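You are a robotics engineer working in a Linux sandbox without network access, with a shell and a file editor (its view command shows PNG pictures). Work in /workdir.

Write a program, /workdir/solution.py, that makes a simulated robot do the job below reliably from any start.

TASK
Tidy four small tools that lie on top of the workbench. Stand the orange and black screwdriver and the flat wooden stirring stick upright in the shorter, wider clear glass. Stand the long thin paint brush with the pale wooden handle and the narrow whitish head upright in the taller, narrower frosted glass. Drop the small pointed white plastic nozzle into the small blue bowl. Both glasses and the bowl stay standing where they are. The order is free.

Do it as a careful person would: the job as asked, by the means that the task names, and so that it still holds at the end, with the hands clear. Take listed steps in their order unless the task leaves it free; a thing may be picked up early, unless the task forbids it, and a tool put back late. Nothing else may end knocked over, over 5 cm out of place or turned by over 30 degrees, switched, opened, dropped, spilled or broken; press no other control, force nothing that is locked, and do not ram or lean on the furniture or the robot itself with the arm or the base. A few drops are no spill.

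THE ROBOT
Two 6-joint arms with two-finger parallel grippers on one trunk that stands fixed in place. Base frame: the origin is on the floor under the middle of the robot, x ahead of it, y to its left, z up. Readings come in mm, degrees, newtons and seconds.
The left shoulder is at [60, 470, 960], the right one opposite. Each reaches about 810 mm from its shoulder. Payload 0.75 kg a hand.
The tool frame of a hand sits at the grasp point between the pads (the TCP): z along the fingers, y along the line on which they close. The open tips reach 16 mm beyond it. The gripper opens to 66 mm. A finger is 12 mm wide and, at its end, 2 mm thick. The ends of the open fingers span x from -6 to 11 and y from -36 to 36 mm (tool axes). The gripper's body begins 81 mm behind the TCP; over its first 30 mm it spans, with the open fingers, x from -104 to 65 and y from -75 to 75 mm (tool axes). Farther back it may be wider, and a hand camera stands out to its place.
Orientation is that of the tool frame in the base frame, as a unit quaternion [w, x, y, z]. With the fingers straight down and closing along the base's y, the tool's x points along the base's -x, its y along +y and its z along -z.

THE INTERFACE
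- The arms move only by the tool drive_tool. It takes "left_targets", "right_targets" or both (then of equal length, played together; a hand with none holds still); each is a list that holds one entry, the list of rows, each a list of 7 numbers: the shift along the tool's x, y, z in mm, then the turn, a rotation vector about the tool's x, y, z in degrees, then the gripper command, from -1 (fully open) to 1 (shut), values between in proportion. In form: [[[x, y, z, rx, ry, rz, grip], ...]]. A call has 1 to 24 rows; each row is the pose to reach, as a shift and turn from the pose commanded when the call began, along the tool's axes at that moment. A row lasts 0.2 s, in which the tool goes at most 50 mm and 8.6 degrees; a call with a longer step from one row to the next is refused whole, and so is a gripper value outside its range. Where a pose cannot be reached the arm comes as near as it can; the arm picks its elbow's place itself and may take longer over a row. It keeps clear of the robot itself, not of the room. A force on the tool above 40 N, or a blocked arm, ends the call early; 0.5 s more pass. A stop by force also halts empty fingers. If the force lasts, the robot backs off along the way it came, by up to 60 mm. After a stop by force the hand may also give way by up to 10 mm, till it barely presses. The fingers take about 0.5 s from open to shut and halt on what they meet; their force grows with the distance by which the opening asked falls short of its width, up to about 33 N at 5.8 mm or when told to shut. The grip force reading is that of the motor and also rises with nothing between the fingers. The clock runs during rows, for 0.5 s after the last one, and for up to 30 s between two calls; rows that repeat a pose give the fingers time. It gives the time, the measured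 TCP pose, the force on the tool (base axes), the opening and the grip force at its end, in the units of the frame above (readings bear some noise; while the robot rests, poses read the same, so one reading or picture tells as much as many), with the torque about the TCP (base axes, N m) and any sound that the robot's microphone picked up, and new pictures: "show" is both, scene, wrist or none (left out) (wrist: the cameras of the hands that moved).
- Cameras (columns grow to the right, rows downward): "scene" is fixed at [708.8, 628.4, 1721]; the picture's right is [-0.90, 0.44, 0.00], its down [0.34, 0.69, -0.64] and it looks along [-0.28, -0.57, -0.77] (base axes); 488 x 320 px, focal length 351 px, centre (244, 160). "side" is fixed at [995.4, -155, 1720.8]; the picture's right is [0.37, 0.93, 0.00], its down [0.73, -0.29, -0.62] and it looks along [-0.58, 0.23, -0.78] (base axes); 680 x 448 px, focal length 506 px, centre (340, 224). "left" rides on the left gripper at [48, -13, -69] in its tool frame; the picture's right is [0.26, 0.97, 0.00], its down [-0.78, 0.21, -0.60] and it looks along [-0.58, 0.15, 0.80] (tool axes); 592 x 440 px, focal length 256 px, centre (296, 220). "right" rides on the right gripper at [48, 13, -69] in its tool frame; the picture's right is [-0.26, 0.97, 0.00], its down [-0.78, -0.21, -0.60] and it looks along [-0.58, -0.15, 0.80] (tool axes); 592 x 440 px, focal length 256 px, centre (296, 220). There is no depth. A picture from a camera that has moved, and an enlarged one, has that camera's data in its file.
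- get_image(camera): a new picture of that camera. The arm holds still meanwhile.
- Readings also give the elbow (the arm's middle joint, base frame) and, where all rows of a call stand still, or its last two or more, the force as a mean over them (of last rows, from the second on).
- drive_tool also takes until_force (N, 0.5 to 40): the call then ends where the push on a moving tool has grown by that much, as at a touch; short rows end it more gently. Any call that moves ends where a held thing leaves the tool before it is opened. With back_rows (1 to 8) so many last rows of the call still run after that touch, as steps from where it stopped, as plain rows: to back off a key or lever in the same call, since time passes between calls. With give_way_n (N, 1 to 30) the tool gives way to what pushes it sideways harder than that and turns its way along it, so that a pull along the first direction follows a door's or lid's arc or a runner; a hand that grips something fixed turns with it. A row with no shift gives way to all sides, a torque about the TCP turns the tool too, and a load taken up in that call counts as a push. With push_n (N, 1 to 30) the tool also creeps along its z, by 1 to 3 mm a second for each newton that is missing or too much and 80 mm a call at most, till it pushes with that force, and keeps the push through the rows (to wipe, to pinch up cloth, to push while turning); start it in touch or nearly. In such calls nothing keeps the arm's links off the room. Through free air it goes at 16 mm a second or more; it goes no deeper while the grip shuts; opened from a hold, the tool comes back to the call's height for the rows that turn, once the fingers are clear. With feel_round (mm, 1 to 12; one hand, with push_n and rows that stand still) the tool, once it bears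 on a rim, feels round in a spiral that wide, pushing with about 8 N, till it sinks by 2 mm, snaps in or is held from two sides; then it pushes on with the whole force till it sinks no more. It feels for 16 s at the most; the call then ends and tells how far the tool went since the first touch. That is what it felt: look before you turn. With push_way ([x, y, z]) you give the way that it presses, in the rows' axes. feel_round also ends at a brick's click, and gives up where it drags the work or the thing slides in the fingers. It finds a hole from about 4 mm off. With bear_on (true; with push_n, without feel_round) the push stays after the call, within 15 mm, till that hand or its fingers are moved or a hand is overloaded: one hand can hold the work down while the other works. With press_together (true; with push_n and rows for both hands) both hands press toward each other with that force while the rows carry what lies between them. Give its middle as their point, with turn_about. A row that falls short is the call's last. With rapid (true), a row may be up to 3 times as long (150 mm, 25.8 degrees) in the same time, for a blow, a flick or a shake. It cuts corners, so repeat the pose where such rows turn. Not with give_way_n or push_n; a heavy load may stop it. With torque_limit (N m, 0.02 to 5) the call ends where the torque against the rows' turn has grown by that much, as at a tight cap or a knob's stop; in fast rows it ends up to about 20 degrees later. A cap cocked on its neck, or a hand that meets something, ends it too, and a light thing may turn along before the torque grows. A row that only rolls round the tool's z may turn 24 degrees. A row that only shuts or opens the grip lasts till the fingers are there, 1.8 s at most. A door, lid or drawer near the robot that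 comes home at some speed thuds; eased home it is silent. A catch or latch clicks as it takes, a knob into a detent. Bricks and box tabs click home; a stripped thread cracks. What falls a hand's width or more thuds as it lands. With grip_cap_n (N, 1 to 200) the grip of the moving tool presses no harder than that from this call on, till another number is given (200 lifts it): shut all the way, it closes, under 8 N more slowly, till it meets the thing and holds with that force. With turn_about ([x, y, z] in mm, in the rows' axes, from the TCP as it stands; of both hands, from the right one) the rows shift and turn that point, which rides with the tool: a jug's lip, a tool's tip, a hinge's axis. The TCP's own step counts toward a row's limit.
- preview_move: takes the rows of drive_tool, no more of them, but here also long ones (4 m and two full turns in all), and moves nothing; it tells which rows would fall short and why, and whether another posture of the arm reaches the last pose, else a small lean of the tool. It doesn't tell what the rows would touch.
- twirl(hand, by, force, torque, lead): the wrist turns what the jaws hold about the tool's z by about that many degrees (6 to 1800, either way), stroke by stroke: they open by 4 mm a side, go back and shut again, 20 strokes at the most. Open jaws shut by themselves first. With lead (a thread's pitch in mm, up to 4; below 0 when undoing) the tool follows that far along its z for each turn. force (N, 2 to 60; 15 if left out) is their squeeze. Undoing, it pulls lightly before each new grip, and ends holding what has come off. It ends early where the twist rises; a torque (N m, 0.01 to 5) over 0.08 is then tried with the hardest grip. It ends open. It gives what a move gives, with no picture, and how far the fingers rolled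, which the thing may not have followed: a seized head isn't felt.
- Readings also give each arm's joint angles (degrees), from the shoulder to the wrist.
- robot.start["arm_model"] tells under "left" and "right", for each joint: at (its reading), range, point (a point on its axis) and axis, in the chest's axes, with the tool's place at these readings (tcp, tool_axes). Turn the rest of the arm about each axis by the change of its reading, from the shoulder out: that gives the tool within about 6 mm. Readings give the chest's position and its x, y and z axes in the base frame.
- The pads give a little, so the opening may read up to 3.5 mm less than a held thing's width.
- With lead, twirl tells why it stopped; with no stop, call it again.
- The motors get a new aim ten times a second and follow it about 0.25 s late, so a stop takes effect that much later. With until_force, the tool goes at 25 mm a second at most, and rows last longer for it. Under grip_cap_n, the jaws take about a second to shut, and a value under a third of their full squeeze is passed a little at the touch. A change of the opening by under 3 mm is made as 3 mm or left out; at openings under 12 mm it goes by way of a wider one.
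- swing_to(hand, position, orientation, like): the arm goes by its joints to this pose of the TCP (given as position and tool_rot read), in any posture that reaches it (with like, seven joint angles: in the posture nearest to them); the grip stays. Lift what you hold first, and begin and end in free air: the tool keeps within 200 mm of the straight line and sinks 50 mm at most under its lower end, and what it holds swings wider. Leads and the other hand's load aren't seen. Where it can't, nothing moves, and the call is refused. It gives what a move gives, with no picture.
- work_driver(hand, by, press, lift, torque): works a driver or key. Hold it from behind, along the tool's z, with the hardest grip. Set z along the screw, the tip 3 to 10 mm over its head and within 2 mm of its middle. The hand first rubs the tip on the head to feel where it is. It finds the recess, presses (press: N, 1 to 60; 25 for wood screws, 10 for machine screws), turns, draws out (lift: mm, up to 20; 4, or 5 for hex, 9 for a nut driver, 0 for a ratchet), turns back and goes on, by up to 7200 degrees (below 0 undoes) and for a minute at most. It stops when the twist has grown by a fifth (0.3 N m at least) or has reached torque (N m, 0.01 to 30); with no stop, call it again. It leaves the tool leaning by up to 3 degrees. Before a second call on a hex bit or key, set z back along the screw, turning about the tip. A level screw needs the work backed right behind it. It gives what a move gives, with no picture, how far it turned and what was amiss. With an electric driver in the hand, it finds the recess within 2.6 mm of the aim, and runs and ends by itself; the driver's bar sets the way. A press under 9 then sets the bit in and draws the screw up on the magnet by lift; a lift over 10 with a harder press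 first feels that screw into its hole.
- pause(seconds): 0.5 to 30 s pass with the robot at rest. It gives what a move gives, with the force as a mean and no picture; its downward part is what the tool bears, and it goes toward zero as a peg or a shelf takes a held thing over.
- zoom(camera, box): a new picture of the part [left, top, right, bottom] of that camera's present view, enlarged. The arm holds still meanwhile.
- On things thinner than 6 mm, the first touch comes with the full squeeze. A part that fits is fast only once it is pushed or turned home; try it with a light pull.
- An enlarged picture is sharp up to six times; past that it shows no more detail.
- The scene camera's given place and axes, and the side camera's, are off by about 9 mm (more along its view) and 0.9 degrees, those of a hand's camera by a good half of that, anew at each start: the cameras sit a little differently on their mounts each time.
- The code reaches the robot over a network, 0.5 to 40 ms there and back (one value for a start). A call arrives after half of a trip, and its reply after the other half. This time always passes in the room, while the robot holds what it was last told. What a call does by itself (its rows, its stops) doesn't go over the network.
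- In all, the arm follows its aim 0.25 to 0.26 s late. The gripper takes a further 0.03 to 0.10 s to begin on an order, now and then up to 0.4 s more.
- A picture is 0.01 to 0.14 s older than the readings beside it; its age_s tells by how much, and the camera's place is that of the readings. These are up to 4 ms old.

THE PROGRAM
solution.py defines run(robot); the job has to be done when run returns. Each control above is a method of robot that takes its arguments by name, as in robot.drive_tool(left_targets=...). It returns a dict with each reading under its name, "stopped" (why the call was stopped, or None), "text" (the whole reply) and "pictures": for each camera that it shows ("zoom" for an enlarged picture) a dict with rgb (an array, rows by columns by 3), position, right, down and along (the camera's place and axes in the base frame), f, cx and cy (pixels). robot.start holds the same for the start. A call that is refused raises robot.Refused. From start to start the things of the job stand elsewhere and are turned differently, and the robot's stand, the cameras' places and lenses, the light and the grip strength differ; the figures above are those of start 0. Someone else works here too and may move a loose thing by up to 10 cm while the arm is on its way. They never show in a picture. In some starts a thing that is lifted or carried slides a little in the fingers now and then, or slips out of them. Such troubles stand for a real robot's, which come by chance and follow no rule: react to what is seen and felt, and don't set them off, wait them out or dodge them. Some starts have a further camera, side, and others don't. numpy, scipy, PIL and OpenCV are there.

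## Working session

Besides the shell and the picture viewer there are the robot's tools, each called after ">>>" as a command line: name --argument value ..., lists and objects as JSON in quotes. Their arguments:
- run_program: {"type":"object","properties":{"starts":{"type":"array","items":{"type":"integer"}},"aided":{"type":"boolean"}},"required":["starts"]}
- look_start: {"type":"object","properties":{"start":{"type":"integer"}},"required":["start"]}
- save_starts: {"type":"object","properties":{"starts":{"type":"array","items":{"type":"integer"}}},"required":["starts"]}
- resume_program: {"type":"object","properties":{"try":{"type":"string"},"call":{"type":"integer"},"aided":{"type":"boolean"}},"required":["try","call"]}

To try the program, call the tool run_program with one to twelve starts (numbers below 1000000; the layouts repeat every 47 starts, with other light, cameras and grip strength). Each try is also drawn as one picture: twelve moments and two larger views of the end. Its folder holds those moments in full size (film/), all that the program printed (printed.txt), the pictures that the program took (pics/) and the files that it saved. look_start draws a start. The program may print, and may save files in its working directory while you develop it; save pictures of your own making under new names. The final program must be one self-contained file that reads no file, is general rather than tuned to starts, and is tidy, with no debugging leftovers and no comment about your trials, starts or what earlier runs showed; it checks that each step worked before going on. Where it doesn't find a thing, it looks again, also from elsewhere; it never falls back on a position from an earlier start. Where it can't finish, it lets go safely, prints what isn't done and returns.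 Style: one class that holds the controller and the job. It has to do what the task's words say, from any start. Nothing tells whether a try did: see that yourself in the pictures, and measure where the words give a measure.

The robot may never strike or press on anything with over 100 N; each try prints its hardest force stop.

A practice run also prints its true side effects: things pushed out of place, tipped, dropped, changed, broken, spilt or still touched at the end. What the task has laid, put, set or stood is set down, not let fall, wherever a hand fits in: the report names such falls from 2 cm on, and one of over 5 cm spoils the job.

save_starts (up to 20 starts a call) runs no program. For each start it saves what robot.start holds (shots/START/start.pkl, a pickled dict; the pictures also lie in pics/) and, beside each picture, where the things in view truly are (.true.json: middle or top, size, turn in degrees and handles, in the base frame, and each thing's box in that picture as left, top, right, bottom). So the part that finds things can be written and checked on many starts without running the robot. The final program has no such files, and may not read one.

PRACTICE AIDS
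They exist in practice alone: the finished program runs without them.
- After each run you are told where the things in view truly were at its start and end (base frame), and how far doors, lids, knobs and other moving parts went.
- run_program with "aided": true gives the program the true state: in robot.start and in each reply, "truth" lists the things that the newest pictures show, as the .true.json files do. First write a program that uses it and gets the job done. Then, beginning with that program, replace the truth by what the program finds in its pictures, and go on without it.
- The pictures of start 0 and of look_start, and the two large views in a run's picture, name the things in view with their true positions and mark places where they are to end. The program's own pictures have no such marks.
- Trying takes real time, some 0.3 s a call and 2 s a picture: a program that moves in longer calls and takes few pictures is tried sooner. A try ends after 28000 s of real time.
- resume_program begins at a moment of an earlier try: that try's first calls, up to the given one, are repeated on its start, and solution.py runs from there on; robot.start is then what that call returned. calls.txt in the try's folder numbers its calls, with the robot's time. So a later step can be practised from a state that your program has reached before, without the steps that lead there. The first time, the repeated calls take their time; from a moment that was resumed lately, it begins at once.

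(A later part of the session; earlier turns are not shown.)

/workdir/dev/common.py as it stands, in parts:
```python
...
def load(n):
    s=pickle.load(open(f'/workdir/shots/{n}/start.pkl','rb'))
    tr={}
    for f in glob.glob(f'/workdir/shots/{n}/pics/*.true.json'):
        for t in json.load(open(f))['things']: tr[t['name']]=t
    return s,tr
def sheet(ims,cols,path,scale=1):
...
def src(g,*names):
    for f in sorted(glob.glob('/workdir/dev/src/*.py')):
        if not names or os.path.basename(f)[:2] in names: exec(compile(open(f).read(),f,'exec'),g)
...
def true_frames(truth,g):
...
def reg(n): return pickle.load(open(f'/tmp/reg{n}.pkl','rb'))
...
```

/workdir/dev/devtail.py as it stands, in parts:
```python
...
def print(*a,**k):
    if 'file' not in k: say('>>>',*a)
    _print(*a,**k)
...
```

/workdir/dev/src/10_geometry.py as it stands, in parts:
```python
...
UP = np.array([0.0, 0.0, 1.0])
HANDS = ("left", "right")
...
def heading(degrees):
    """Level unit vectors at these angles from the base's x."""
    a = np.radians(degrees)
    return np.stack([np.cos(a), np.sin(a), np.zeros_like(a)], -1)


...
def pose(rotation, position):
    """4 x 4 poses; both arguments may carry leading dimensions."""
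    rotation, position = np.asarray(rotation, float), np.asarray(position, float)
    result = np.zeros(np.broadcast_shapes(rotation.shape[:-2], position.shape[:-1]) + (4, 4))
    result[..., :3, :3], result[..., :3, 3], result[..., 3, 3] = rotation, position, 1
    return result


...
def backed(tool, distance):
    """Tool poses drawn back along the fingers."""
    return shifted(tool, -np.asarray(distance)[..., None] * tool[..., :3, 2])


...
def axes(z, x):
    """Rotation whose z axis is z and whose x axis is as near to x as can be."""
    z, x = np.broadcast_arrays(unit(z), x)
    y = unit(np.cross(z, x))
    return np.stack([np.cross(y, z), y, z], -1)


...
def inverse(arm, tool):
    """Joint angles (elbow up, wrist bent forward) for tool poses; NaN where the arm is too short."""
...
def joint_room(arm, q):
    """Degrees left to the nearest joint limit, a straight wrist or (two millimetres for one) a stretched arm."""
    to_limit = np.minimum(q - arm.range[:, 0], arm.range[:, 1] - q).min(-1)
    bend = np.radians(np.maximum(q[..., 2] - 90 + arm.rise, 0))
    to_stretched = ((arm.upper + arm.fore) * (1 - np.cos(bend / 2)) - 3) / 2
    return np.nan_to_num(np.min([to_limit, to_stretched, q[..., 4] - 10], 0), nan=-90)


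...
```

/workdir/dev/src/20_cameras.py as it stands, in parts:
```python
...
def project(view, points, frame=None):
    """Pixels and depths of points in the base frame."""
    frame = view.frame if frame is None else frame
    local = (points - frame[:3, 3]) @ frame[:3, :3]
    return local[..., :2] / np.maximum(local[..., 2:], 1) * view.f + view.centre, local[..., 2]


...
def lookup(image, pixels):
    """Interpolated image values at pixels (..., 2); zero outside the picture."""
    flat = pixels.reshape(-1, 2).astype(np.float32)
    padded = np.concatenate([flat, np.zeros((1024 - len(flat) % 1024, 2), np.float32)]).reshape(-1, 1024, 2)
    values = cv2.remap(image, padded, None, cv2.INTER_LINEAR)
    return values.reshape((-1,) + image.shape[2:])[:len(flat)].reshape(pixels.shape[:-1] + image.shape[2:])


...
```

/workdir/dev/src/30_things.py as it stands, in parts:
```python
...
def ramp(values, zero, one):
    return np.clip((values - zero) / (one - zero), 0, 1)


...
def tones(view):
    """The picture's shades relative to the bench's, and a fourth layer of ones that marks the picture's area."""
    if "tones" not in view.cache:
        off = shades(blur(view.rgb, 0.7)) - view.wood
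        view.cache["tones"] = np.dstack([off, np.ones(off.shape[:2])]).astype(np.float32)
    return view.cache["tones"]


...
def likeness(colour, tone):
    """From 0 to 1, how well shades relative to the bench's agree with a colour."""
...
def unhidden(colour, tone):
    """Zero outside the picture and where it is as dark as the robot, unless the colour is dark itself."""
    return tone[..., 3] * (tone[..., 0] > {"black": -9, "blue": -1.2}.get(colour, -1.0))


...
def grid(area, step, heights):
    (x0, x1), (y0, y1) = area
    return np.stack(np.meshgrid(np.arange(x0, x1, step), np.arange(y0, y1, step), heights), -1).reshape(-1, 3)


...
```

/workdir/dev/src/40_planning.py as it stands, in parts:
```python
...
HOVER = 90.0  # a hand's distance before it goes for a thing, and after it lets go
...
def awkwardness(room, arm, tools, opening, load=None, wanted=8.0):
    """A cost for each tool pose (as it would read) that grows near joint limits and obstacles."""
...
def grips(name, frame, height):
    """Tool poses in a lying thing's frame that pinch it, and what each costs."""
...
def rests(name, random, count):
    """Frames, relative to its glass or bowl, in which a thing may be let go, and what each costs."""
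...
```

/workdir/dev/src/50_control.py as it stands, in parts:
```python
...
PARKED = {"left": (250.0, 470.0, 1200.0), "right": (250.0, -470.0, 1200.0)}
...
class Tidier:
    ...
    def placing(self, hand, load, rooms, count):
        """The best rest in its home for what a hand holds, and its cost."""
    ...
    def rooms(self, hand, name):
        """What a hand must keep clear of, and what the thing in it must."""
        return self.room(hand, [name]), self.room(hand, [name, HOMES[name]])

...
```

```bash
cd /workdir/runs/010_start4; grep -v 'settle\|align' dev.log | cut -c1-260; ls | head -100
```

```text
[1 t3 c1]   travel right [ 250. -470. 1200.] q [  0.  -25.2  86.7   0.  118.5   0. ] free 61
[2 t6 c1]   travel left [ 250.  470. 1200.] q [  0.  -25.2  86.7   0.  118.5   0. ] free 65
[11 t8 c1]   travel left [ 249.4  406.9 1088.1] q [ 18.4 -35.6 116.6   0.   90.5  -0. ] free 65
[13 t9 c1]   travel left [ 340.8  335.2 1088.1] q [ 25.6 -14.5 100.6  -0.   85.3  -0. ] free 65
[15 t11 c1]   travel left [ 338.5  221.8 1088.1] q [41.7 -2.9 88.5 -0.  85.9  0. ] free 65
[17 t13 c1]   travel left [ 250.  470. 1200.] q [  0.  -25.2  86.7   0.  118.5   0. ] free 65
[18 t15 c1]   travel right [ 275.5 -331.5 1088.1] q [ 32.7 -24.9 109.4   0.   86.9   0. ] free 65
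[20 t17 c1]   travel right [ 381.9 -241.  1088.1] q [35.4  1.4 83.5 -0.  86.7  0. ] free 65
[22 t19 c1]   travel right [ 360.7 -123.6 1088.1] q [49.1 14.6 65.7 -0.  91.1  0. ] free 65
[24 t22 c1]   travel right [ 250. -470. 1200.] q [  0.  -25.2  86.7   0.  118.5   0. ] free 65
[24 t22 c7] survey 8 879.3465167800193 ['side', 'scene'] [array([-2.1, -0.2, -3.5]), array([ 1.9,  3.3, -0.4])]
[24 t22 c11] find bowl True   q0.84/s4.8 q0.80/s4.8 q0.83/s4.8 q0.82/s4.8 [ 737.5 -145.8  901.5] tilt 0 true [734.0, -149.0, 902.0] tilt 0 z [880.0, 924.0]
[24 t22 c15] find frosted glass True   q0.48/s4.5 q0.33/s4.9 q0.24/s3.1 q0.18/s3.2 q0.24/s4.2 [569.3 242.5 937. ] tilt 0 true [569.0, 239.0, 938.0] tilt 0 z [880.0, 995.0]
[24 t22 c19] find clear glass True   q0.56/s4.6 q0.24/s4.2 q0.24/s2.9 q0.22/s2.7 q0.33/s4.9 [638.4  15.1 928.5] tilt 0 true [636.0, 13.0, 929.0] tilt 0 z [880.0, 978.0]
[24 t22 c24] find brush True   q0.71/s4.3 q0.71/s4.3 q0.71/s4.3 q0.60/s4.0 [459.6 313.1 921.7] tilt 75 true [460.0, 310.0, 922.0] tilt 75 z [871.0, 973.0]
[24 t22 c26] find screwdriver True   q0.71/s4.4 q0.71/s4.4 q0.71/s4.4 q0.71/s4.4 [474.3 129.9 889.9] tilt 87 true [474.0, 127.0, 895.0] tilt 0 z [880.0, 911.0]
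[24 t22 c29] find stick True   q0.75/s4.3 q0.46/s3.6 q0.42/s3.8 q0.41/s3.8 [476.7 -62.3 882.2] tilt 90 true [475.0, -63.0, 882.0] tilt 0 z [880.0, 885.0]
[24 t22 c30] find nozzle True   q0.86/s9.6 q0.60/s9.5 q0.47/s9.1 q0.49/s7.8 [ 565.  -114.1  887. ] tilt 94 true [562.0, -115.0, 887.0] tilt 1 z [879.0, 895.0]
[24 t22 c31] plan nozzle None
[24 t22 c31] plan stick ('right', np.float64(1.3), 'at', array([ 13.8,   0. , 167.4]), 'z', [-0.98, -0.0, -0.17], 'x', [0.2, 0.0, -1.0], False)
[24 t22 c31] PICK stick
[26 t57 c31]   travel right [435.2 -60.4 982.1] q [  50.6   37.2   50.    -8.7   85.3 -129.9] free 65
[33 t60 c31]   has_moved clear glass False  q0.58/s1.4 [0.1 0.4 0.1] 3
[33 t60 c32]   has_moved stick False 1 q0.78/s2.0 [-0.2 -0.1  0.1] 3
[33 t60 c32]   has_moved nozzle False 2 q0.88/s2.9 [-0.2  0.1 -0.3] 3
[33 t60 c32]   has_moved screwdriver False 3 q0.69/s2.5 [0.7 0.5 0.9] 3
[39 t64 c32]   has_moved stick True 4 q-0.04/s1.9 [-4.8 -1.9  0.1] 3
[39 t64 c32] >>> the stick has been moved
[40 t66 c32]   grip left 66.0 -> 65.9 0.1 tcp [ 243.6  475.4 1203.1]
[41 t67 c32]   grip right 66.0 -> 65.9 0.1 tcp [445.  -62.8 930.3]
[44 t75 c32]   travel right [ 250. -470. 1200.] q [  0.  -25.2  86.7   0.  118.5   0. ] free 65
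[53 t78 c33]   travel left [ 320.3  118.2 1084.7] q [ 63.2   8.9  77.  -21.7  86.1  74. ] free 65
[55 t81 c33]   travel right [ 332.9 -114.2 1077.9] q [ 58.8   4.9  83.6 -14.9  73.8  47.1] free 65
[56 t81 c34] find bowl True   q0.82/s2.9 q0.79/s2.9 q0.79/s2.9 q0.79/s2.9 [ 737.2 -146.5  901.3] tilt 0 true [734.0, -149.0, 902.0] tilt 0 z [880.0, 924.0]
[56 t81 c35] find frosted glass True   q0.51/s2.7 q0.10/s2.6 q0.09/s2.9 q0.11/s2.6 q0.24/s2.5 [569.4 242.7 937.2] tilt 0 true [569.0, 239.0, 938.0] tilt 0 z [880.0, 995.0]
[56 t81 c36] find clear glass True   q0.55/s2.2 q0.10/s2.6 q0.13/s2.1 q0.08/s2.8 q0.37/s2.3 [638.5  15.4 928.4] tilt 0 true [636.0, 13.0, 929.0] tilt 0 z [880.0, 978.0]
[56 t81 c39] find brush True   q0.74/s3.0 q0.69/s3.1 q0.69/s3.1 q0.73/s3.0 [460.1 312.1 922.1] tilt 75 true [460.0, 309.0, 922.0] tilt 75 z [871.0, 973.0]
[56 t81 c40] find screwdriver True   q0.70/s3.6 q0.70/s3.6 q0.25/s3.2 q0.27/s3.2 [474.5 129.9 890.5] tilt 87 true [474.0, 127.0, 895.0] tilt 0 z [880.0, 911.0]
[56 t81 c41] find stick True   q0.62/s1.0 q0.38/s2.7 q0.33/s2.8 q0.32/s2.8 [ 780.6 -288.3  881.7] tilt 90 true [441.0, -1.0, 882.0] tilt 0 z [880.0, 885.0]
[56 t81 c42] find nozzle True   q0.90/s5.6 q0.56/s5.6 q0.50/s5.7 q0.89/s5.6 [ 564.9 -114.   886.6] tilt 92 true [562.0, -115.0, 887.0] tilt 1 z [879.0, 895.0]
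[57 t93 c42]   travel right [ 250. -470. 1200.] q [  0.  -25.2  86.7   0.  118.5   0. ] free 65
[58 t96 c42]   travel left [ 250.  470. 1200.] q [  0.  -25.2  86.7   0.  118.5   0. ] free 65
[58 t96 c42] plan nozzle None
[58 t96 c42] plan stick None
[58 t96 c42] plan screwdriver ('left', np.float64(9.5), 'at', array([  7.3,   0. , 148. ]), 'z', [-1.0, -0.0, -0.0], 'x', [0.0, 0.0, 1.0], False)
[58 t96 c42] PICK screwdriver
[59 t102 c42]   travel left [512.5 151.2 987.7] q [  36.5   47.1   30.    -3.8  102.7 -118.5] free 48
[64 t103 c43]   has_moved clear glass False  q0.57/s1.7 [-0.1 -0.5  0.3] 3
[64 t103 c43]   has_moved frosted glass False  q0.51/s1.6 [-0.1  0.5  0.3] 3
[64 t103 c43]   has_moved brush False 5 q0.66/s2.0 [-0.6  0.9  0.5] 3
[64 t103 c43]   has_moved screwdriver False 6 q0.63/s3.0 [1.1 0.  0.6] 3
[69 t107 c44]   has_moved screwdriver False 7 q0.66/s2.8 [-0.3 -0.1  0.7] 3
[70 t109 c44]   grip left 62 -> 61.9 0.0 tcp [514.2 149.2 936. ]
[72 t112 c44]   grip left 0 -> 31.7 32.9 tcp [514.9 149.6 901.4]
[75 t114 c44]   load False 8 q0.66/s1.5 foot moved [ 0.9  0.3 -0.5] turn [ 0.3 -1.3  0. ] foot-home [-258.9   67.2   97.5] mid [469.7 129.6 980.4] true [470.0, 127.0, 985.0] tilt 0 z [970.0, 1001.0] w31.7
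[75 t114 c44] PUT
[76 t117 c44]   travel right [ 395.2 -105.3 1115.2] q [48.4 10.4 69.9 -2.6 73.9 18.8] free 65
[80 t117 c45]   has_moved clear glass False  q0.49/s2.2 [0.4 0.7 0.1] 3
[82 t125 c45]   travel left [ 627.4   49.  1152.8] q [ 46.6  39.9  50.3 -91.5  38.  -74.9] free 45
[89 t126 c46]   has_moved clear glass False  q0.51/s2.2 [-0.1 -0.4  0.3] 3
[89 t126 c46]   load False 9 q0.55/s2.7 foot moved [-1.8  2.5  3.5] turn [-2.2  2.  -0. ] foot-home [ -0.2  -4.6 138. ] mid [ 635.1   35.6 1117. ] true [629.0, 33.0, 1116.0] tilt 90 z [1012.0, 1219.0] w31.7
[94 t129 c46]   has_moved clear glass False  q0.47/s2.2 [0.1 0.2 0.3] 3
[94 t129 c47]   load False 10 q0.52/s2.9 foot moved [ 0.4  1.1 -1.4] turn [-0.1  0.   0. ] foot-home [-2.1 -6.4 77.3] mid [ 637.1   36.8 1055.8] true [632.0, 34.0, 1055.0] tilt 89 z [952.0, 1158.0] w31.7
[99 t131 c47]   has_moved clear glass False  q0.45/s2.2 [-0.2 -0.1  0. ] 3
[99 t131 c47]   load False 11 q0.46/s2.8 foot moved [ 0.1  0.6 -2.1] turn [-0.2 -0.3  0. ] foot-home [-2.3 -4.2 25.7] mid [ 637.7   38.3 1004.4] true [632.0, 36.0, 1004.0] tilt 88 z [901.0, 1107.0] w31.7
[101 t135 c47]   grip left 62 -> 61.6 0.0 tcp [ 632.5   63.  1031.8]
[104 t144 c48]   travel left [ 250.  470. 1200.] q [  0.  -25.2  86.7   0.  118.5   0. ] free 49
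[105 t146 c48]   grip left 66.0 -> 65.5 0.0 tcp [ 247.2  472.1 1198.5]
[106 t149 c48]   travel right [ 250. -470. 1200.] q [  0.  -25.2  86.7   0.  118.5   0. ] free 65
[115 t152 c48]   travel left [ 336.2  169.9 1099.2] q [ 55.5   3.9  79.7 -16.8  88.7  56.3] free 65
[117 t155 c49]   travel right [ 339.6  -90.9 1083.7] q [ 59.8  16.6  64.9 -14.8  90.   49.4] free 65
[118 t155 c50] find bowl True   q0.84/s2.8 q0.79/s2.8 q0.81/s2.8 q0.80/s2.8 [ 737.2 -146.5  901.4] tilt 0 true [734.0, -149.0, 902.0] tilt 0 z [880.0, 924.0]
[118 t155 c51] find frosted glass True   q0.51/s2.6 q0.13/s2.1 q0.13/s2.1 q0.11/s2.1 q0.25/s2.5 [569.3 242.6 937.1] tilt 0 true [569.0, 239.0, 938.0] tilt 0 z [880.0, 995.0]
[118 t155 c51] find clear glass True   q0.54/s2.1 q0.12/s2.1 q0.06/s2.1 q0.08/s2.4 q0.35/s2.3 [638.5  15.3 928.5] tilt 0 true [636.0, 13.0, 929.0] tilt 0 z [880.0, 978.0]
[118 t155 c54] find brush True   q0.74/s3.2 q0.74/s3.2 q0.67/s3.0 q0.68/s3.0 [460.1 312.4 923.2] tilt 75 true [460.0, 309.0, 922.0] tilt 75 z [871.0, 973.0]
[118 t155 c55] find screwdriver True done 12 q0.53/s2.8 q0.54/s2.8 q0.46/s2.8 q0.18/s2.5 [619.4  38.9 980.7] tilt 34 true [619.0, 40.0, 980.0] tilt 98 z [883.0, 1076.0]
[118 t155 c57] find stick True   q0.61/s1.3 q0.62/s1.3 q0.36/s2.5 q0.31/s2.5 [ 752.9 -288.5  881.8] tilt 90 true [441.0, -1.0, 882.0] tilt 0 z [880.0, 885.0]
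[118 t155 c57] find nozzle True   q0.89/s5.5 q0.59/s5.3 q0.52/s5.3 q0.86/s5.5 [ 564.8 -114.2  886.8] tilt 92 true [562.0, -115.0, 887.0] tilt 1 z [879.0, 895.0]
[119 t167 c57]   travel right [ 250. -470. 1200.] q [  0.  -25.2  86.7   0.  118.5   0. ] free 65
[120 t170 c57]   travel left [ 250.  470. 1200.] q [  0.  -25.2  86.7   0.  118.5   0. ] free 65
[120 t170 c57] plan nozzle None
[120 t170 c57] plan stick ('right', np.float64(20.7), 'at', array([ 14.8,   0. , 220.4]), 'z', [-0.94, -0.0, -0.34], 'x', [-0.3, 0.0, 0.9], False)
[120 t170 c59] plan brush ('left', np.float64(3.9), 'at', array([  0.,   0., 142.]), 'z', [-0.94, -0.0, -0.34], 'x', [0.3, 0.0, -0.9], False)
[120 t170 c59] PICK brush
[121 t175 c59]   travel left [ 461.8  318.8 1011. ] q [ 18.7  11.   85.4   4.1  79.2 107.5] free 65
[126 t176 c60]   has_moved brush False 13 q0.72/s2.5 [-0.6  0.7 -0.2] 3
[126 t176 c60]   has_moved frosted glass False  q0.55/s1.6 [0.1 0.  0.2] 3
[132 t180 c60]   has_moved brush False 14 q0.67/s2.3 [-0.3  0.2 -0. ] 3
[133 t182 c60]   grip left 44 -> 44.6 0.0 tcp [458.6 315.  957.8]
[135 t185 c60]   grip left 0 -> 15.1 33.2 tcp [458.8 311.8 922.3]
[138 t187 c60]   load False 15 q0.62/s1.5 foot moved [-1.   3.4  0.1] turn [ 1.5 -0.3 -0. ] foot-home [-103.8  -59.    91.4] mid [ 458.5  321.2 1007.9] true [459.0, 317.0, 1009.0] tilt 74 z [956.0, 1061.0] w15.1
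[138 t187 c60] PUT
[139 t191 c61]   travel right [ 317.3  -88.7 1212. ] q [57.1 12.3 46.8 -2.6 97.1 -9.1] free 65
[143 t191 c61]   has_moved frosted glass False  q0.47/s2.4 [ 0.5 -1.4  0.2] 3
[144 t197 c61]   travel left [ 562.4  246.3 1171.6] q [ 42.1  16.4  72.4 -68.5  66.5  81.2] free 42
[151 t198 c62]   has_moved frosted glass False  q0.47/s2.4 [-0.2  1.2  0.3] 3
[151 t198 c62]   load False 16 q0.56/s2.7 foot moved [ 1.3 -0.2  2.8] turn [-0.4  0.6 -0. ] foot-home [  1.6  -3.8 156.1] mid [ 562.5  244.  1178.5] true [562.0, 240.0, 1177.0] tilt 4 z [1033.0, 1320.0] w15.1
[157 t201 c63]   has_moved frosted glass False  q0.46/s2.4 [ 0.1 -0.   0.4] 3
[157 t201 c63]   load False 17 q0.54/s2.6 foot moved [-0.3  1.8 -0.3] turn [ 0.1  0.  -0. ] foot-home [ 4.2 -4.4 87.2] mid [ 565.7  244.8 1110.1] true [565.0, 241.0, 1109.0] tilt 4 z [966.0, 1252.0] w15.1
[163 t203 c63]   has_moved frosted glass False  q0.44/s2.3 [-0.2  0.1  0.1] 3
[163 t203 c65]   load False 18 q0.49/s2.6 q0.49/s2.6 q0.49/s2.6 foot moved [ 0.5  0.8 -2.4] turn [-0.2 -0.2 -0. ] foot-home [ 2.7 -4.1 23.9] mid [ 564.6  245.2 1046.9] true [564.0, 242.0, 1047.0] tilt 4 z [904.0, 1191.0] w15.1
[165 t208 c65]   grip left 44 -> 44.3 0.1 tcp [ 564.  249. 1030.]
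[167 t214 c65]   travel left [ 250.  470. 1200.] q [  0.  -25.2  86.7   0.  118.5   0. ] free 42
[168 t215 c65]   grip left 66.0 -> 65.9 0.1 tcp [ 253.   474.9 1198.7]
[169 t219 c65]   travel right [ 250. -470. 1200.] q [  0.  -25.2  86.7   0.  118.5   0. ] free 65
[178 t222 c65]   travel left [ 322.   117.3 1077.2] q [ 62.3  15.2  68.8 -19.9  95.7  68.5] free 65
[180 t225 c65]   travel right [ 345.3 -130.  1121.8] q [51.5 10.3 65.7 -3.3 92.3 36.6] free 65
[181 t225 c66] find bowl True   q0.84/s2.8 q0.81/s2.8 q0.80/s2.8 q0.80/s2.8 [ 737.2 -146.6  901.4] tilt 0 true [734.0, -149.0, 902.0] tilt 0 z [880.0, 924.0]
[181 t225 c67] find frosted glass True   q0.54/s2.5 q0.20/s1.9 q0.19/s2.2 q0.15/s2.3 q0.27/s2.4 [569.4 242.6 937.1] tilt 0 true [569.0, 239.0, 938.0] tilt 0 z [880.0, 995.0]
[181 t225 c68] find clear glass True   q0.58/s2.1 q0.15/s2.1 q0.07/s1.9 q0.08/s1.9 q0.32/s2.3 [638.7  15.5 928.5] tilt 0 true [636.0, 13.0, 929.0] tilt 0 z [880.0, 978.0]
[181 t225 c70] find brush True done 19 q0.46/s2.8 q0.46/s2.8 q0.21/s2.8 q0.46/s2.8 [ 554.8  255.3 1026.9] tilt 10 true [554.0, 252.0, 1027.0] tilt 10 z [884.0, 1170.0]
[181 t225 c71] find screwdriver True done 20 q0.54/s3.0 q0.56/s3.0 q0.53/s3.0 q0.28/s2.8 [619.5  38.9 980.4] tilt 34 true [619.0, 40.0, 980.0] tilt 98 z [883.0, 1076.0]
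[181 t225 c72] find stick True   q0.58/s1.2 q0.58/s1.2 q0.37/s2.8 q0.49/s1.5 [ 752.5 -288.5  881.7] tilt 90 true [441.0, -1.0, 882.0] tilt 0 z [880.0, 885.0]
[181 t225 c73] find nozzle True   q0.88/s5.0 q0.60/s4.9 q0.84/s5.0 q0.52/s4.8 [ 564.3 -114.5  887. ] tilt 91 true [562.0, -115.0, 887.0] tilt 1 z [879.0, 895.0]
[182 t235 c73]   travel right [ 250. -470. 1200.] q [  0.  -25.2  86.7   0.  118.5   0. ] free 65
[183 t238 c73]   travel left [ 250.  470. 1200.] q [  0.  -25.2  86.7   0.  118.5   0. ] free 65
[183 t238 c73] plan nozzle None
[183 t238 c73] plan stick ('right', np.float64(20.9), 'at', array([ 14.8,   0. , 220.4]), 'z', [-0.94, -0.0, -0.34], 'x', [-0.3, 0.0, 0.9], False)
[183 t238 c73] PICK stick
[184 t242 c73]   travel right [ 643.6 -292.5  978.1] q [19.3 44.7 38.4 -7.3 79.9 18.6] free 65
[189 t244 c74]   has_moved bowl False  q0.82/s2.1 [0.1 0.1 0.1] 3
[189 t244 c74]   has_moved nozzle False 21 q0.88/s2.9 [ 0.2  0.8 -0.5] 3
[189 t244 c74]   has_moved stick False 22 q0.53/s1.7 [ 1.1 -1.  -0.1] 3
[195 t247 c74]   has_moved stick True 23 q0.52/s1.6 [12.6  0.4 -0.1] 3
[195 t247 c74] >>> the stick has been moved
[196 t249 c74]   grip left 66.0 -> 65.9 0.1 tcp [ 250.1  475.4 1197.3]
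[197 t250 c74]   grip right 66.0 -> 65.9 0.0 tcp [ 662.7 -290.6  930.2]
[199 t255 c74]   travel right [ 250. -470. 1200.] q [  0.  -25.2  86.7   0.  118.5   0. ] free 65
[208 t258 c75]   travel left [ 323.6  145.7 1084.7] q [ 58.2  -2.7  92.4 -16.4  70.   79.3] free 65
[210 t262 c75]   travel right [ 314.2 -106.7 1080.4] q [ 60.8   3.   85.6 -13.5  72.1  59.8] free 65
[211 t262 c76] find bowl True   q0.83/s3.4 q0.79/s3.4 q0.81/s3.4 q0.81/s3.4 [ 737.  -146.6  901.3] tilt 0 true [734.0, -149.0, 902.0] tilt 0 z [880.0, 924.0]
[211 t262 c77] find frosted glass True   q0.54/s3.0 q0.17/s3.0 q0.12/s2.3 q0.09/s3.1 q0.23/s2.9 [569.4 242.6 937.2] tilt 0 true [569.0, 239.0, 938.0] tilt 0 z [880.0, 995.0]
[211 t262 c78] find clear glass True   q0.56/s2.4 q0.09/s2.0 q0.13/s2.2 q0.11/s2.2 q0.38/s2.5 [638.5  15.6 928.5] tilt 0 true [636.0, 13.0, 929.0] tilt 0 z [880.0, 978.0]
[211 t262 c79] find brush True done 24 q0.46/s3.4 q0.46/s3.4 q0.46/s3.4 q0.25/s3.3 [ 554.9  255.1 1027.4] tilt 10 true [554.0, 252.0, 1027.0] tilt 10 z [884.0, 1170.0]
[211 t262 c81] find screwdriver True done 25 q0.50/s2.6 q0.53/s2.7 q0.44/s2.6 q0.19/s2.2 [619.4  38.9 980.4] tilt 34 true [619.0, 40.0, 980.0] tilt 98 z [883.0, 1076.0]
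[211 t262 c82] find stick True   q0.74/s2.8 q0.54/s1.5 q0.55/s1.7 q0.53/s1.6 [441.6  -0.1 882.4] tilt 90 true [441.0, -1.0, 882.0] tilt 0 z [880.0, 885.0]
[211 t262 c83] find nozzle True   q0.89/s5.6 q0.55/s5.6 q0.49/s5.6 q0.52/s5.6 [ 564.9 -114.   886.5] tilt 92 true [562.0, -115.0, 887.0] tilt 1 z [879.0, 895.0]
[212 t272 c83]   travel left [ 250.  470. 1200.] q [  0.  -25.2  86.7   0.  118.5   0. ] free 65
[213 t276 c83]   travel right [ 250. -470. 1200.] q [  0.  -25.2  86.7   0.  118.5   0. ] free 65
[213 t276 c83] plan nozzle None
[213 t276 c83] plan stick ('right', np.float64(8.8), 'at', array([ 14. ,   0. , 170.1]), 'z', [-0.94, -0.0, -0.34], 'x', [-0.3, 0.0, 0.9], False)
[213 t276 c83] PICK stick
[214 t280 c83]   travel right [384.5  -4.3 977.7] q [ 61.2  40.5  46.2 -17.6  86.1  61.3] free 65
[219 t281 c84]   has_moved clear glass False  q0.58/s2.2 [0.3 0.  0.1] 3
[219 t281 c84]   has_moved nozzle False 26 q0.88/s4.3 [0.  0.  0.1] 3
[219 t281 c84]   has_moved stick False 27 q0.75/s2.2 [0.6 0.1 0. ] 3
[223 t284 c85]   has_moved stick False 28 q0.70/s2.1 [ 0.4  0.1 -0. ] 3
[224 t286 c85]   grip right 48 -> 47.9 0.1 tcp [400.2   0.  929.4]
[228 t290 c85]   grip right 0 -> 22.7 32.5 tcp [415.6   4.3 898.8]
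[231 t292 c85]   load False 29 q0.51/s1.2 foot moved [-3.5 -1.7  1.6] turn [-0.5  0.7 -0.6] foot-home [-87.1 -20.   74.1] mid [411.7  -2.5 955.8] true [410.0, -4.0, 955.0] tilt 2 z [951.0, 959.0] w22.7
[231 t292 c85] PUT
[232 t296 c85]   travel left [ 471.9  154.  1099.1] q [ 37.7  19.5  58.2  -0.6  81.9 -21. ] free 59
[236 t296 c85]   has_moved clear glass False  q0.50/s2.2 [0.1 0.1 0.1] 3
[238 t304 c86]   travel right [ 606.4  -14.6 1175.4] q [ 34.8  37.2  42.   38.8  29.7 140.4] free 29
[247 t307 c87]   has_moved clear glass False  q0.47/s2.2 [-0.  -0.3  0.1] 3
[247 t307 c88]   load False 30 q0.44/s2.1 q0.44/s2.1 q0.44/s2.1 foot moved [-10.6  -9.1   4.6] turn [-0.1  2.   0.8] foot-home [ -7.2   5.7 140.6] mid [ 617.8    3.9 1158.7] true [616.0, 1.0, 1158.0] tilt 99 z [1019.0, 1297.0] w22.7
[253 t310 c88]   has_moved clear glass False  q0.42/s2.1 [0.1 0.4 0.2] 3
[253 t310 c90]   load False 31 q0.47/s2.1 q0.47/s2.1 q0.47/s2.1 foot moved [0.5 0.7 0. ] turn [ 0.2 -0.2 -0.2] foot-home [ -7.   -9.5 134.4] mid [ 621.8   -7.2 1153.4] true [620.0, -10.0, 1152.0] tilt 97 z [1013.0, 1292.0] w22.7
[262 t316 c90]   has_moved clear glass False  q0.46/s2.1 [-0.1 -0.4  0.1] 3
[262 t316 c90]   load False 32 q0.52/s2.2 foot moved [ 1.6  0.7 -0.7] turn [-0.1 -0.4  0.2] foot-home [-8.5 -9.9 77.6] mid [ 621.    -7.  1096.8] true [619.0, -9.0, 1095.0] tilt 97 z [956.0, 1234.0] w22.7
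[270 t320 c91]   has_moved clear glass False  q0.50/s2.1 [-0.1 -0.1  0.1] 3
[270 t320 c91]   load False 33 q0.58/s2.3 foot moved [ 1.8  0.8 -1.6] turn [-0.  -0.3 -0.4] foot-home [-8.4 -9.5 24.2] mid [ 620.7   -7.1 1043.5] true [618.0, -9.0, 1041.0] tilt 97 z [902.0, 1181.0] w22.7
[274 t326 c91]   grip right 48 -> 47.9 0.1 tcp [ 613.   -30.1 1057.9]
[276 t334 c91]   travel right [ 250. -470. 1200.] q [  0.  -25.2  86.7   0.  118.5   0. ] free 65
[277 t336 c91]   grip right 66.0 -> 65.9 0.0 tcp [ 249.4 -466.2 1200.5]
[278 t339 c91]   travel left [ 250.  470. 1200.] q [  0.  -25.2  86.7   0.  118.5   0. ] free 64
[287 t342 c91]   travel left [ 331.4  187.5 1103.1] q [51.  -6.4 91.8 -9.9 75.3 56.4] free 65
[289 t345 c92]   travel right [ 322.4  -98.6 1091.1] q [ 61.8  11.8  70.8 -16.3  87.2  52.8] free 65
[290 t345 c92] find bowl True   q0.83/s2.9 q0.79/s2.8 q0.80/s2.9 q0.78/s2.8 [ 737.  -146.6  901.3] tilt 0 true [734.0, -149.0, 902.0] tilt 0 z [880.0, 924.0]
[290 t345 c93] find frosted glass True   q0.55/s2.6 q0.11/s2.2 q0.14/s1.9 q0.26/s2.5 q0.28/s2.4 [569.4 242.6 937. ] tilt 0 true [569.0, 239.0, 938.0] tilt 0 z [880.0, 995.0]
[290 t345 c94] find clear glass True   q0.53/s2.1 q0.09/s2.1 q0.08/s2.2 q0.07/s2.0 q0.34/s2.3 [638.7  15.4 928.5] tilt 0 true [636.0, 13.0, 929.0] tilt 0 z [880.0, 978.0]
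[290 t345 c95] find brush True done 34 q0.42/s2.8 q0.42/s2.8 q0.42/s2.8 q0.42/s2.8 [ 554.9  255.2 1026.1] tilt 10 true [554.0, 252.0, 1027.0] tilt 10 z [884.0, 1170.0]
[290 t345 c96] find screwdriver True done 35 q0.53/s2.9 q0.53/s2.9 q0.51/s2.9 q0.51/s2.9 [619.5  39.2 980.3] tilt 34 true [619.0, 40.0, 980.0] tilt 97 z [883.0, 1077.0]
[290 t345 c99] find stick True   q0.29/s2.0 q0.24/s2.6 q0.58/s1.5 q0.52/s1.6 q0.57/s1.5 q0.57/s1.4 [ 780.7 -288.3  881.7] tilt 90 true [606.0, -24.0, 1019.0] tilt 116 z [892.0, 1146.0]
[290 t345 c99] find nozzle True   q0.89/s5.6 q0.55/s5.6 q0.54/s5.6 q0.85/s5.6 [ 564.7 -114.2  886.6] tilt 92 true [562.0, -115.0, 887.0] tilt 1 z [879.0, 895.0]
[291 t355 c99]   travel left [ 250.  470. 1200.] q [  0.  -25.2  86.7   0.  118.5   0. ] free 65
[292 t358 c99]   travel right [ 250. -470. 1200.] q [  0.  -25.2  86.7   0.  118.5   0. ] free 65
[292 t358 c99] plan nozzle None
[292 t358 c99] plan stick None
[292 t358 c99] >>> not done: the nozzle
[292 t358 c99] >>> not done: the stick
[292 t358 c99] >>> the screwdriver is in the clear glass
[292 t358 c99] >>> the brush is in the frosted glass
[292 t358 c99] END
calls.txt
dev.log
film
film.png
k000_survey.pkl
k004_moved.pkl
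k008_load.pkl
k009_load.pkl
k010_load.pkl
k011_load.pkl
k015_load.pkl
k016_load.pkl
k017_load.pkl
k018_load.pkl
k023_moved.pkl
k029_load.pkl
k030_load.pkl
k031_load.pkl
k032_load.pkl
k033_load.pkl
pics
printed.txt
solution.py
v001_moved_stick.jpg
v002_moved_nozzl.jpg
v003_moved_screw.jpg
v004_moved_stick.jpg
v005_moved_brush.jpg
v006_moved_screw.jpg
v007_moved_screw.jpg
v008_load.jpg
v009_load.jpg
v010_load.jpg
v011_load.jpg
v012_find_screw.jpg
v013_moved_brush.jpg
v014_moved_brush.jpg
v015_load.jpg
v016_load.jpg
v017_load.jpg
v018_load.jpg
v019_find_brush.jpg
v020_find_screw.jpg
v021_moved_nozzl.jpg
v022_moved_stick.jpg
v023_moved_stick.jpg
v024_find_brush.jpg
v025_find_screw.jpg
v026_moved_nozzl.jpg
v027_moved_stick.jpg
v028_moved_stick.jpg
v029_load.jpg
v030_load.jpg
v031_load.jpg
v032_load.jpg
v033_load.jpg
v034_find_brush.jpg
v035_find_screw.jpg
```

```bash
cd /workdir/dev; cat common.py; ls; ls /tmp/*.pkl
```

```text
import pickle, json, glob, os, numpy as np, cv2
def load(n):
    s=pickle.load(open(f'/workdir/shots/{n}/start.pkl','rb'))
    tr={}
    for f in glob.glob(f'/workdir/shots/{n}/pics/*.true.json'):
        for t in json.load(open(f))['things']: tr[t['name']]=t
    return s,tr
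def sheet(ims,cols,path,scale=1):
    h=max(i.shape[0] for i in ims); w=max(i.shape[1] for i in ims)
    rows=(len(ims)+cols-1)//cols
    S=np.zeros((rows*h,cols*w,3),np.uint8)
    for k,i in enumerate(ims):
        if i.ndim==2: i=np.dstack([i]*3)
        S[k//cols*h:k//cols*h+i.shape[0],k%cols*w:k%cols*w+i.shape[1]]=i
    if scale!=1: S=cv2.resize(S,None,fx=scale,fy=scale,interpolation=cv2.INTER_CUBIC if scale>1 else cv2.INTER_AREA)
    cv2.imwrite(path,S[...,::-1])
np.set_printoptions(precision=1,suppress=True,linewidth=220)
def src(g,*names):
    for f in sorted(glob.glob('/workdir/dev/src/*.py')):
        if not names or os.path.basename(f)[:2] in names: exec(compile(open(f).read(),f,'exec'),g)
def survey(n): return pickle.load(open(f'/workdir/runs/009_start{n}/survey.pkl','rb'))
TN={'screwdriver':'cross screwdriver','brush':'sash brush','stick':'stirring stick','nozzle':'cartridge nozzle','clear glass':'drinking glass','frosted glass':'frosted glass','bowl':'small bowl'}
def true_frames(truth,g):
    T={t['name']:t for t in truth}; out={}
    for k,n in TN.items():
        if n not in T: continue
        t=T[n]; c=np.array(t['centre']); L=g['SHAPES'][k].length; h=g['heading'](np.array(float(t['yaw']))); UP=g['UP']
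        if k=='screwdriver': z=g['unit'](-h+.047*UP); c=c+[0,0,-3.5]
        elif k=='brush':
            e=np.radians(90-t['tilt']); z=g['heading'](np.array(t['yaw']-90.))*np.cos(e)+UP*np.sin(e)
        elif k in('stick','nozzle'): z=h; c=c+[0,0,.5]
        else: z=UP
        out[k]=g['pose'](g['axes'](z,UP if z is not UP else np.array([1.,0,0])),c-z*L/2)
    return out
def reg(n): return pickle.load(open(f'/tmp/reg{n}.pkl','rb'))
def overlay(g,view,shape,frame,size=200,span=None):
    F=g['facing'](shape,frame[None],view.frame[:3,3]); px=g['pixels_of'](view,F,shape.outline.reshape(-1,3))[0]
    lo,hi=px.min(0),px.max(0); c=(lo+hi)/2; s=size/(span or (max(hi-lo)*1.25+10))
    if not np.isfinite(s) or not g['inside'](view,c,-30): return np.zeros((size,size,3),np.uint8)
    M=np.array([[s,0,size/2-s*c[0]],[0,s,size/2-s*c[1]]],np.float64)
    im=cv2.warpAffine(view.rgb,M,(size,size),flags=cv2.INTER_CUBIC)
    for p in px@M[:,:2].T+M[:,2]:
        x,y=np.round(p).astype(int)
        if 0<=x<size and 0<=y<size: im[y,x]=(255,0,255)
    return im
a.png
b.png
build.sh
c.png
common.py
devtail.py
kin0.py
meas.pkl
probe2.py
probe3.py
probe4.py
probe5.py
probebase.py
reg0.py
scene0.png
side0.png
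side1.png
side2.png
src
t_det.py
t_hull.py
t_meas.py
t_meas2.py
t_mount.py
t_ov.py
t_ov2.py
t_prof.py
t_reg.py
t_reg2.py
t_show.py
t_stat.py
t_tip.py
views0.pkl
/tmp/reg1.pkl
/tmp/reg10.pkl
/tmp/reg11.pkl
/tmp/reg12.pkl
/tmp/reg2.pkl
/tmp/reg3.pkl
/tmp/reg4.pkl
/tmp/reg5.pkl
/tmp/reg6.pkl
/tmp/reg7.pkl
/tmp/reg8.pkl
/tmp/reg9.pkl
/tmp/truthfit.pkl
```

View /workdir/runs/010_start4/film.png

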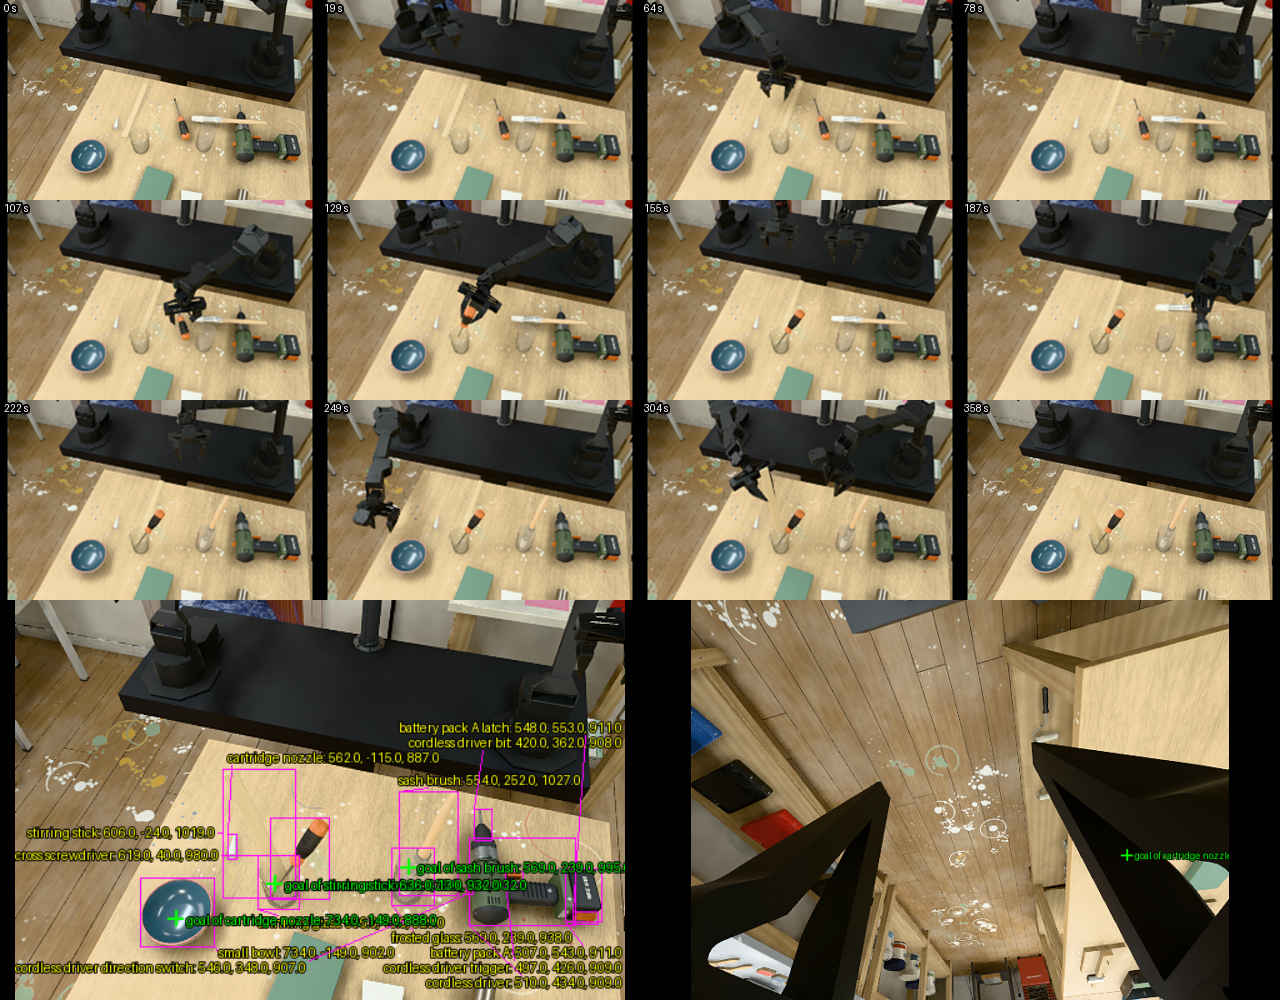

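View /workdir/runs/010_start4/v035_find_screw.jpg

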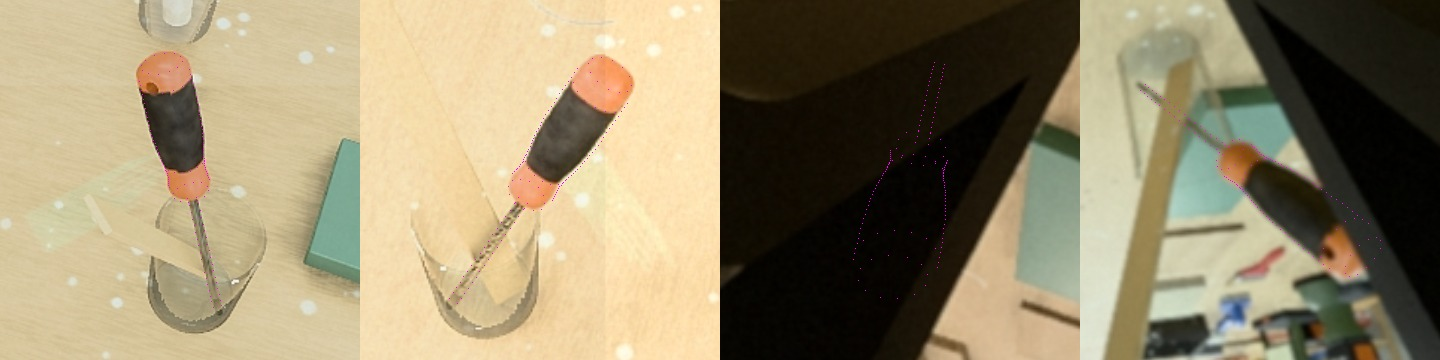

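```bash
cd /workdir; ls start0 start0/pics; cat shots/4/pics/*scene.true.json | head -c 5000
```

```text
start0:
pics

start0/pics:
000_left.json
000_left.png
000_right.json
000_right.png
000_scene.json
000_scene.png
000_side.json
000_side.png
{"time_s": 0.0, "things": [{"name": "sash brush", "centre": [460.0, 310.0, 922.0], "size": [26.0, 26.0, 285.0], "yaw": -178.0, "tilt": 75, "foot_top_z": [871.0, 973.0], "box": [294, 185, 416, 199]}, {"name": "frosted glass", "centre": [569.0, 239.0, 938.0], "size": [63.0, 61.0, 115.0], "yaw": 1.0, "tilt": 0, "foot_top_z": [880.0, 995.0], "box": [301, 198, 335, 244]}, {"name": "cross screwdriver", "centre": [474.0, 127.0, 895.0], "size": [204.0, 34.0, 31.0], "yaw": -153.0, "tilt": 0, "foot_top_z": [880.0, 911.0], "handles": [[524.0, 153.0, 895.0]], "box": [266, 157, 293, 224]}, {"name": "drinking glass", "centre": [636.0, 13.0, 929.0], "size": [72.0, 70.0, 98.0], "yaw": 12.0, "tilt": 0, "foot_top_z": [880.0, 978.0], "box": [194, 202, 227, 247]}, {"name": "stirring stick", "centre": [475.0, -63.0, 882.0], "size": [280.0, 24.0, 5.0], "yaw": 0.0, "tilt": 0, "foot_top_z": [880.0, 885.0], "box": [182, 133, 225, 221]}, {"name": "cartridge nozzle", "centre": [562.0, -115.0, 887.0], "size": [56.0, 16.0, 15.0], "yaw": -165.0, "tilt": 1, "foot_top_z": [879.0, 895.0], "box": [170, 187, 177, 207]}, {"name": "small bowl", "centre": [734.0, -149.0, 902.0], "size": [128.0, 125.0, 44.0], "yaw": 77.0, "tilt": 0, "foot_top_z": [880.0, 924.0], "box": [100, 222, 159, 277]}, {"name": "cordless driver bit", "centre": [420.0, 362.0, 908.0], "moves": "turns", "axis": [-0.98, -0.17, 0.0], "pivot": [422.0, 362.0, 908.0], "now": -0.5, "shut_open": [0.0, 360.0], "box": [367, 167, 381, 191]}]}
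```

View /workdir/start0/pics/000_side.png

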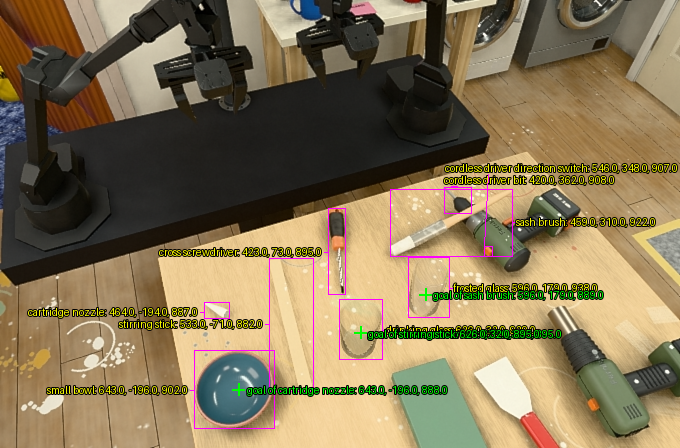

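```bash
cd /workdir; ls runs/010_start4/film; tail -5 runs/010_start4/calls.txt; sed -n 95,104p runs/010_start4/calls.txt | cut -c1-200
```

```text
00_0s.png
01_19s.png
02_64s.png
03_78s.png
04_107s.png
05_129s.png
06_155s.png
07_187s.png
08_222s.png
09_249s.png
10_304s.png
11_358s.png
288 341.8 s get_image
289 345.3 s drive_tool
290 345.3 s get_image
291 355.0 s drive_tool
292 358.1 s drive_tool
95 131.2 s drive_tool
96 131.2 s get_image
97 131.5 s zoom
98 131.6 s zoom
99 131.6 s zoom
100 133.2 s drive_tool
101 135.4 s drive_tool
102 137.7 s drive_tool
103 141.4 s drive_tool
104 144.5 s drive_tool
```

```bash
cd /workdir/dev
cat > t_plan0.py <<'E'
from common import *
src(globals())
class R:
    def __init__(s,st): s.start=st
st,tr=load(4); T=Tidier(R(st))
T.things=true_frames(tr.values(),globals()); T.found=set(T.things)
for h in HANDS: T.arms[h].aim=inverse(T.arms[h],pose(axes(-UP,-heading(0.0)),PARKED[h]))
name='nozzle'; hand='right'; arm=T.arms[hand]; rooms=T.rooms(hand,name); frame=T.things[name]; opening=44
choices,costs=grips(name,frame,880); tools=frame@choices
print(costs)
for d,w in ((0,44),(35,66),(90,66)): print(d,awkwardness(rooms[0],arm,backed(tools,d),w))
i=0
load_=Record(name=name,frame=np.linalg.inv(tools[i])@frame)
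print(awkwardness(rooms[0],arm,backed(tools[i],[45,HOVER]),opening,load_), T.placing(hand,load_,rooms,600)[0])
frames,cost=rests(name,T.random,600); tl=T.things['bowl']@frames@np.linalg.inv(load_.frame)
print(np.isfinite(awkwardness(rooms[0],arm,tl,44)).sum(), np.isfinite(awkwardness(rooms[1],arm,tl,44,load_)).sum(),(joint_room(arm,inverse(arm,tl))>1).sum())
E
python t_plan0.py
```

```text
[0.5 0.5 2.2 2.2 2.2 2.2 1.1 1.1 3.3 3.3 3.3 3.3 1.1 1.1 3.3 3.3 3.3 3.3 2.  2.  4.9 4.9 4.9 4.9 2.  2.  4.9 4.9 4.9 4.9]
0 [inf inf inf inf inf inf inf inf inf inf inf inf 2.8 2.8 0.6 0.6 inf inf inf inf inf inf inf inf 0.8 0.8 0.3 0.4 0.8 0.8]
35 [inf inf inf inf inf inf inf inf inf inf inf inf 2.2 2.2 0.3 0.3 inf inf inf inf inf inf inf inf 0.1 0.1 0.1 0.1 0.1 0.1]
90 [ inf  inf  inf  inf  inf  inf  inf  inf  inf  inf  inf  inf 10.8 10.8  0.3  0.3  inf  inf  inf  inf  inf  inf  inf  inf  0.   0.1  0.   0.1  0.1  0.1]
[inf inf] inf
0 9 37
```

```bash
cd /workdir/dev; cat > t_bench.py <<'E'
from common import *
src(globals())
ims=[]
for n in (1,4,7,11):
    R=reg(n); views=R['views'] if isinstance(R,dict) else R[0]; h=880
    cells=grid(((100,1000),(-500,700)),4,[h]).reshape(300,225,3)
    bare=np.zeros(cells.shape[:2]); seen=bare.copy()
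    for v in views:
        px,d=project(v,cells); tone=lookup(tones(v),px); shown=unhidden('wood' if v.name in HANDS else 'black',tone)*(d>20)
        bare+=shown*likeness('wood',tone)*ramp(tone[...,0],-0.45,-0.25); seen+=shown
    ims.append((255*bare/(seen+.01)).astype(np.uint8)); 
sheet(ims,4,'a.png',1.5)
E
python t_bench.py
```

```text
Traceback (most recent call last):
  File "/workdir/dev/t_bench.py", line 5, in <module>
    R=reg(n); views=R['views'] if isinstance(R,dict) else R[0]; h=880
                    ~^^^^^^^^^
KeyError: 'views'
```

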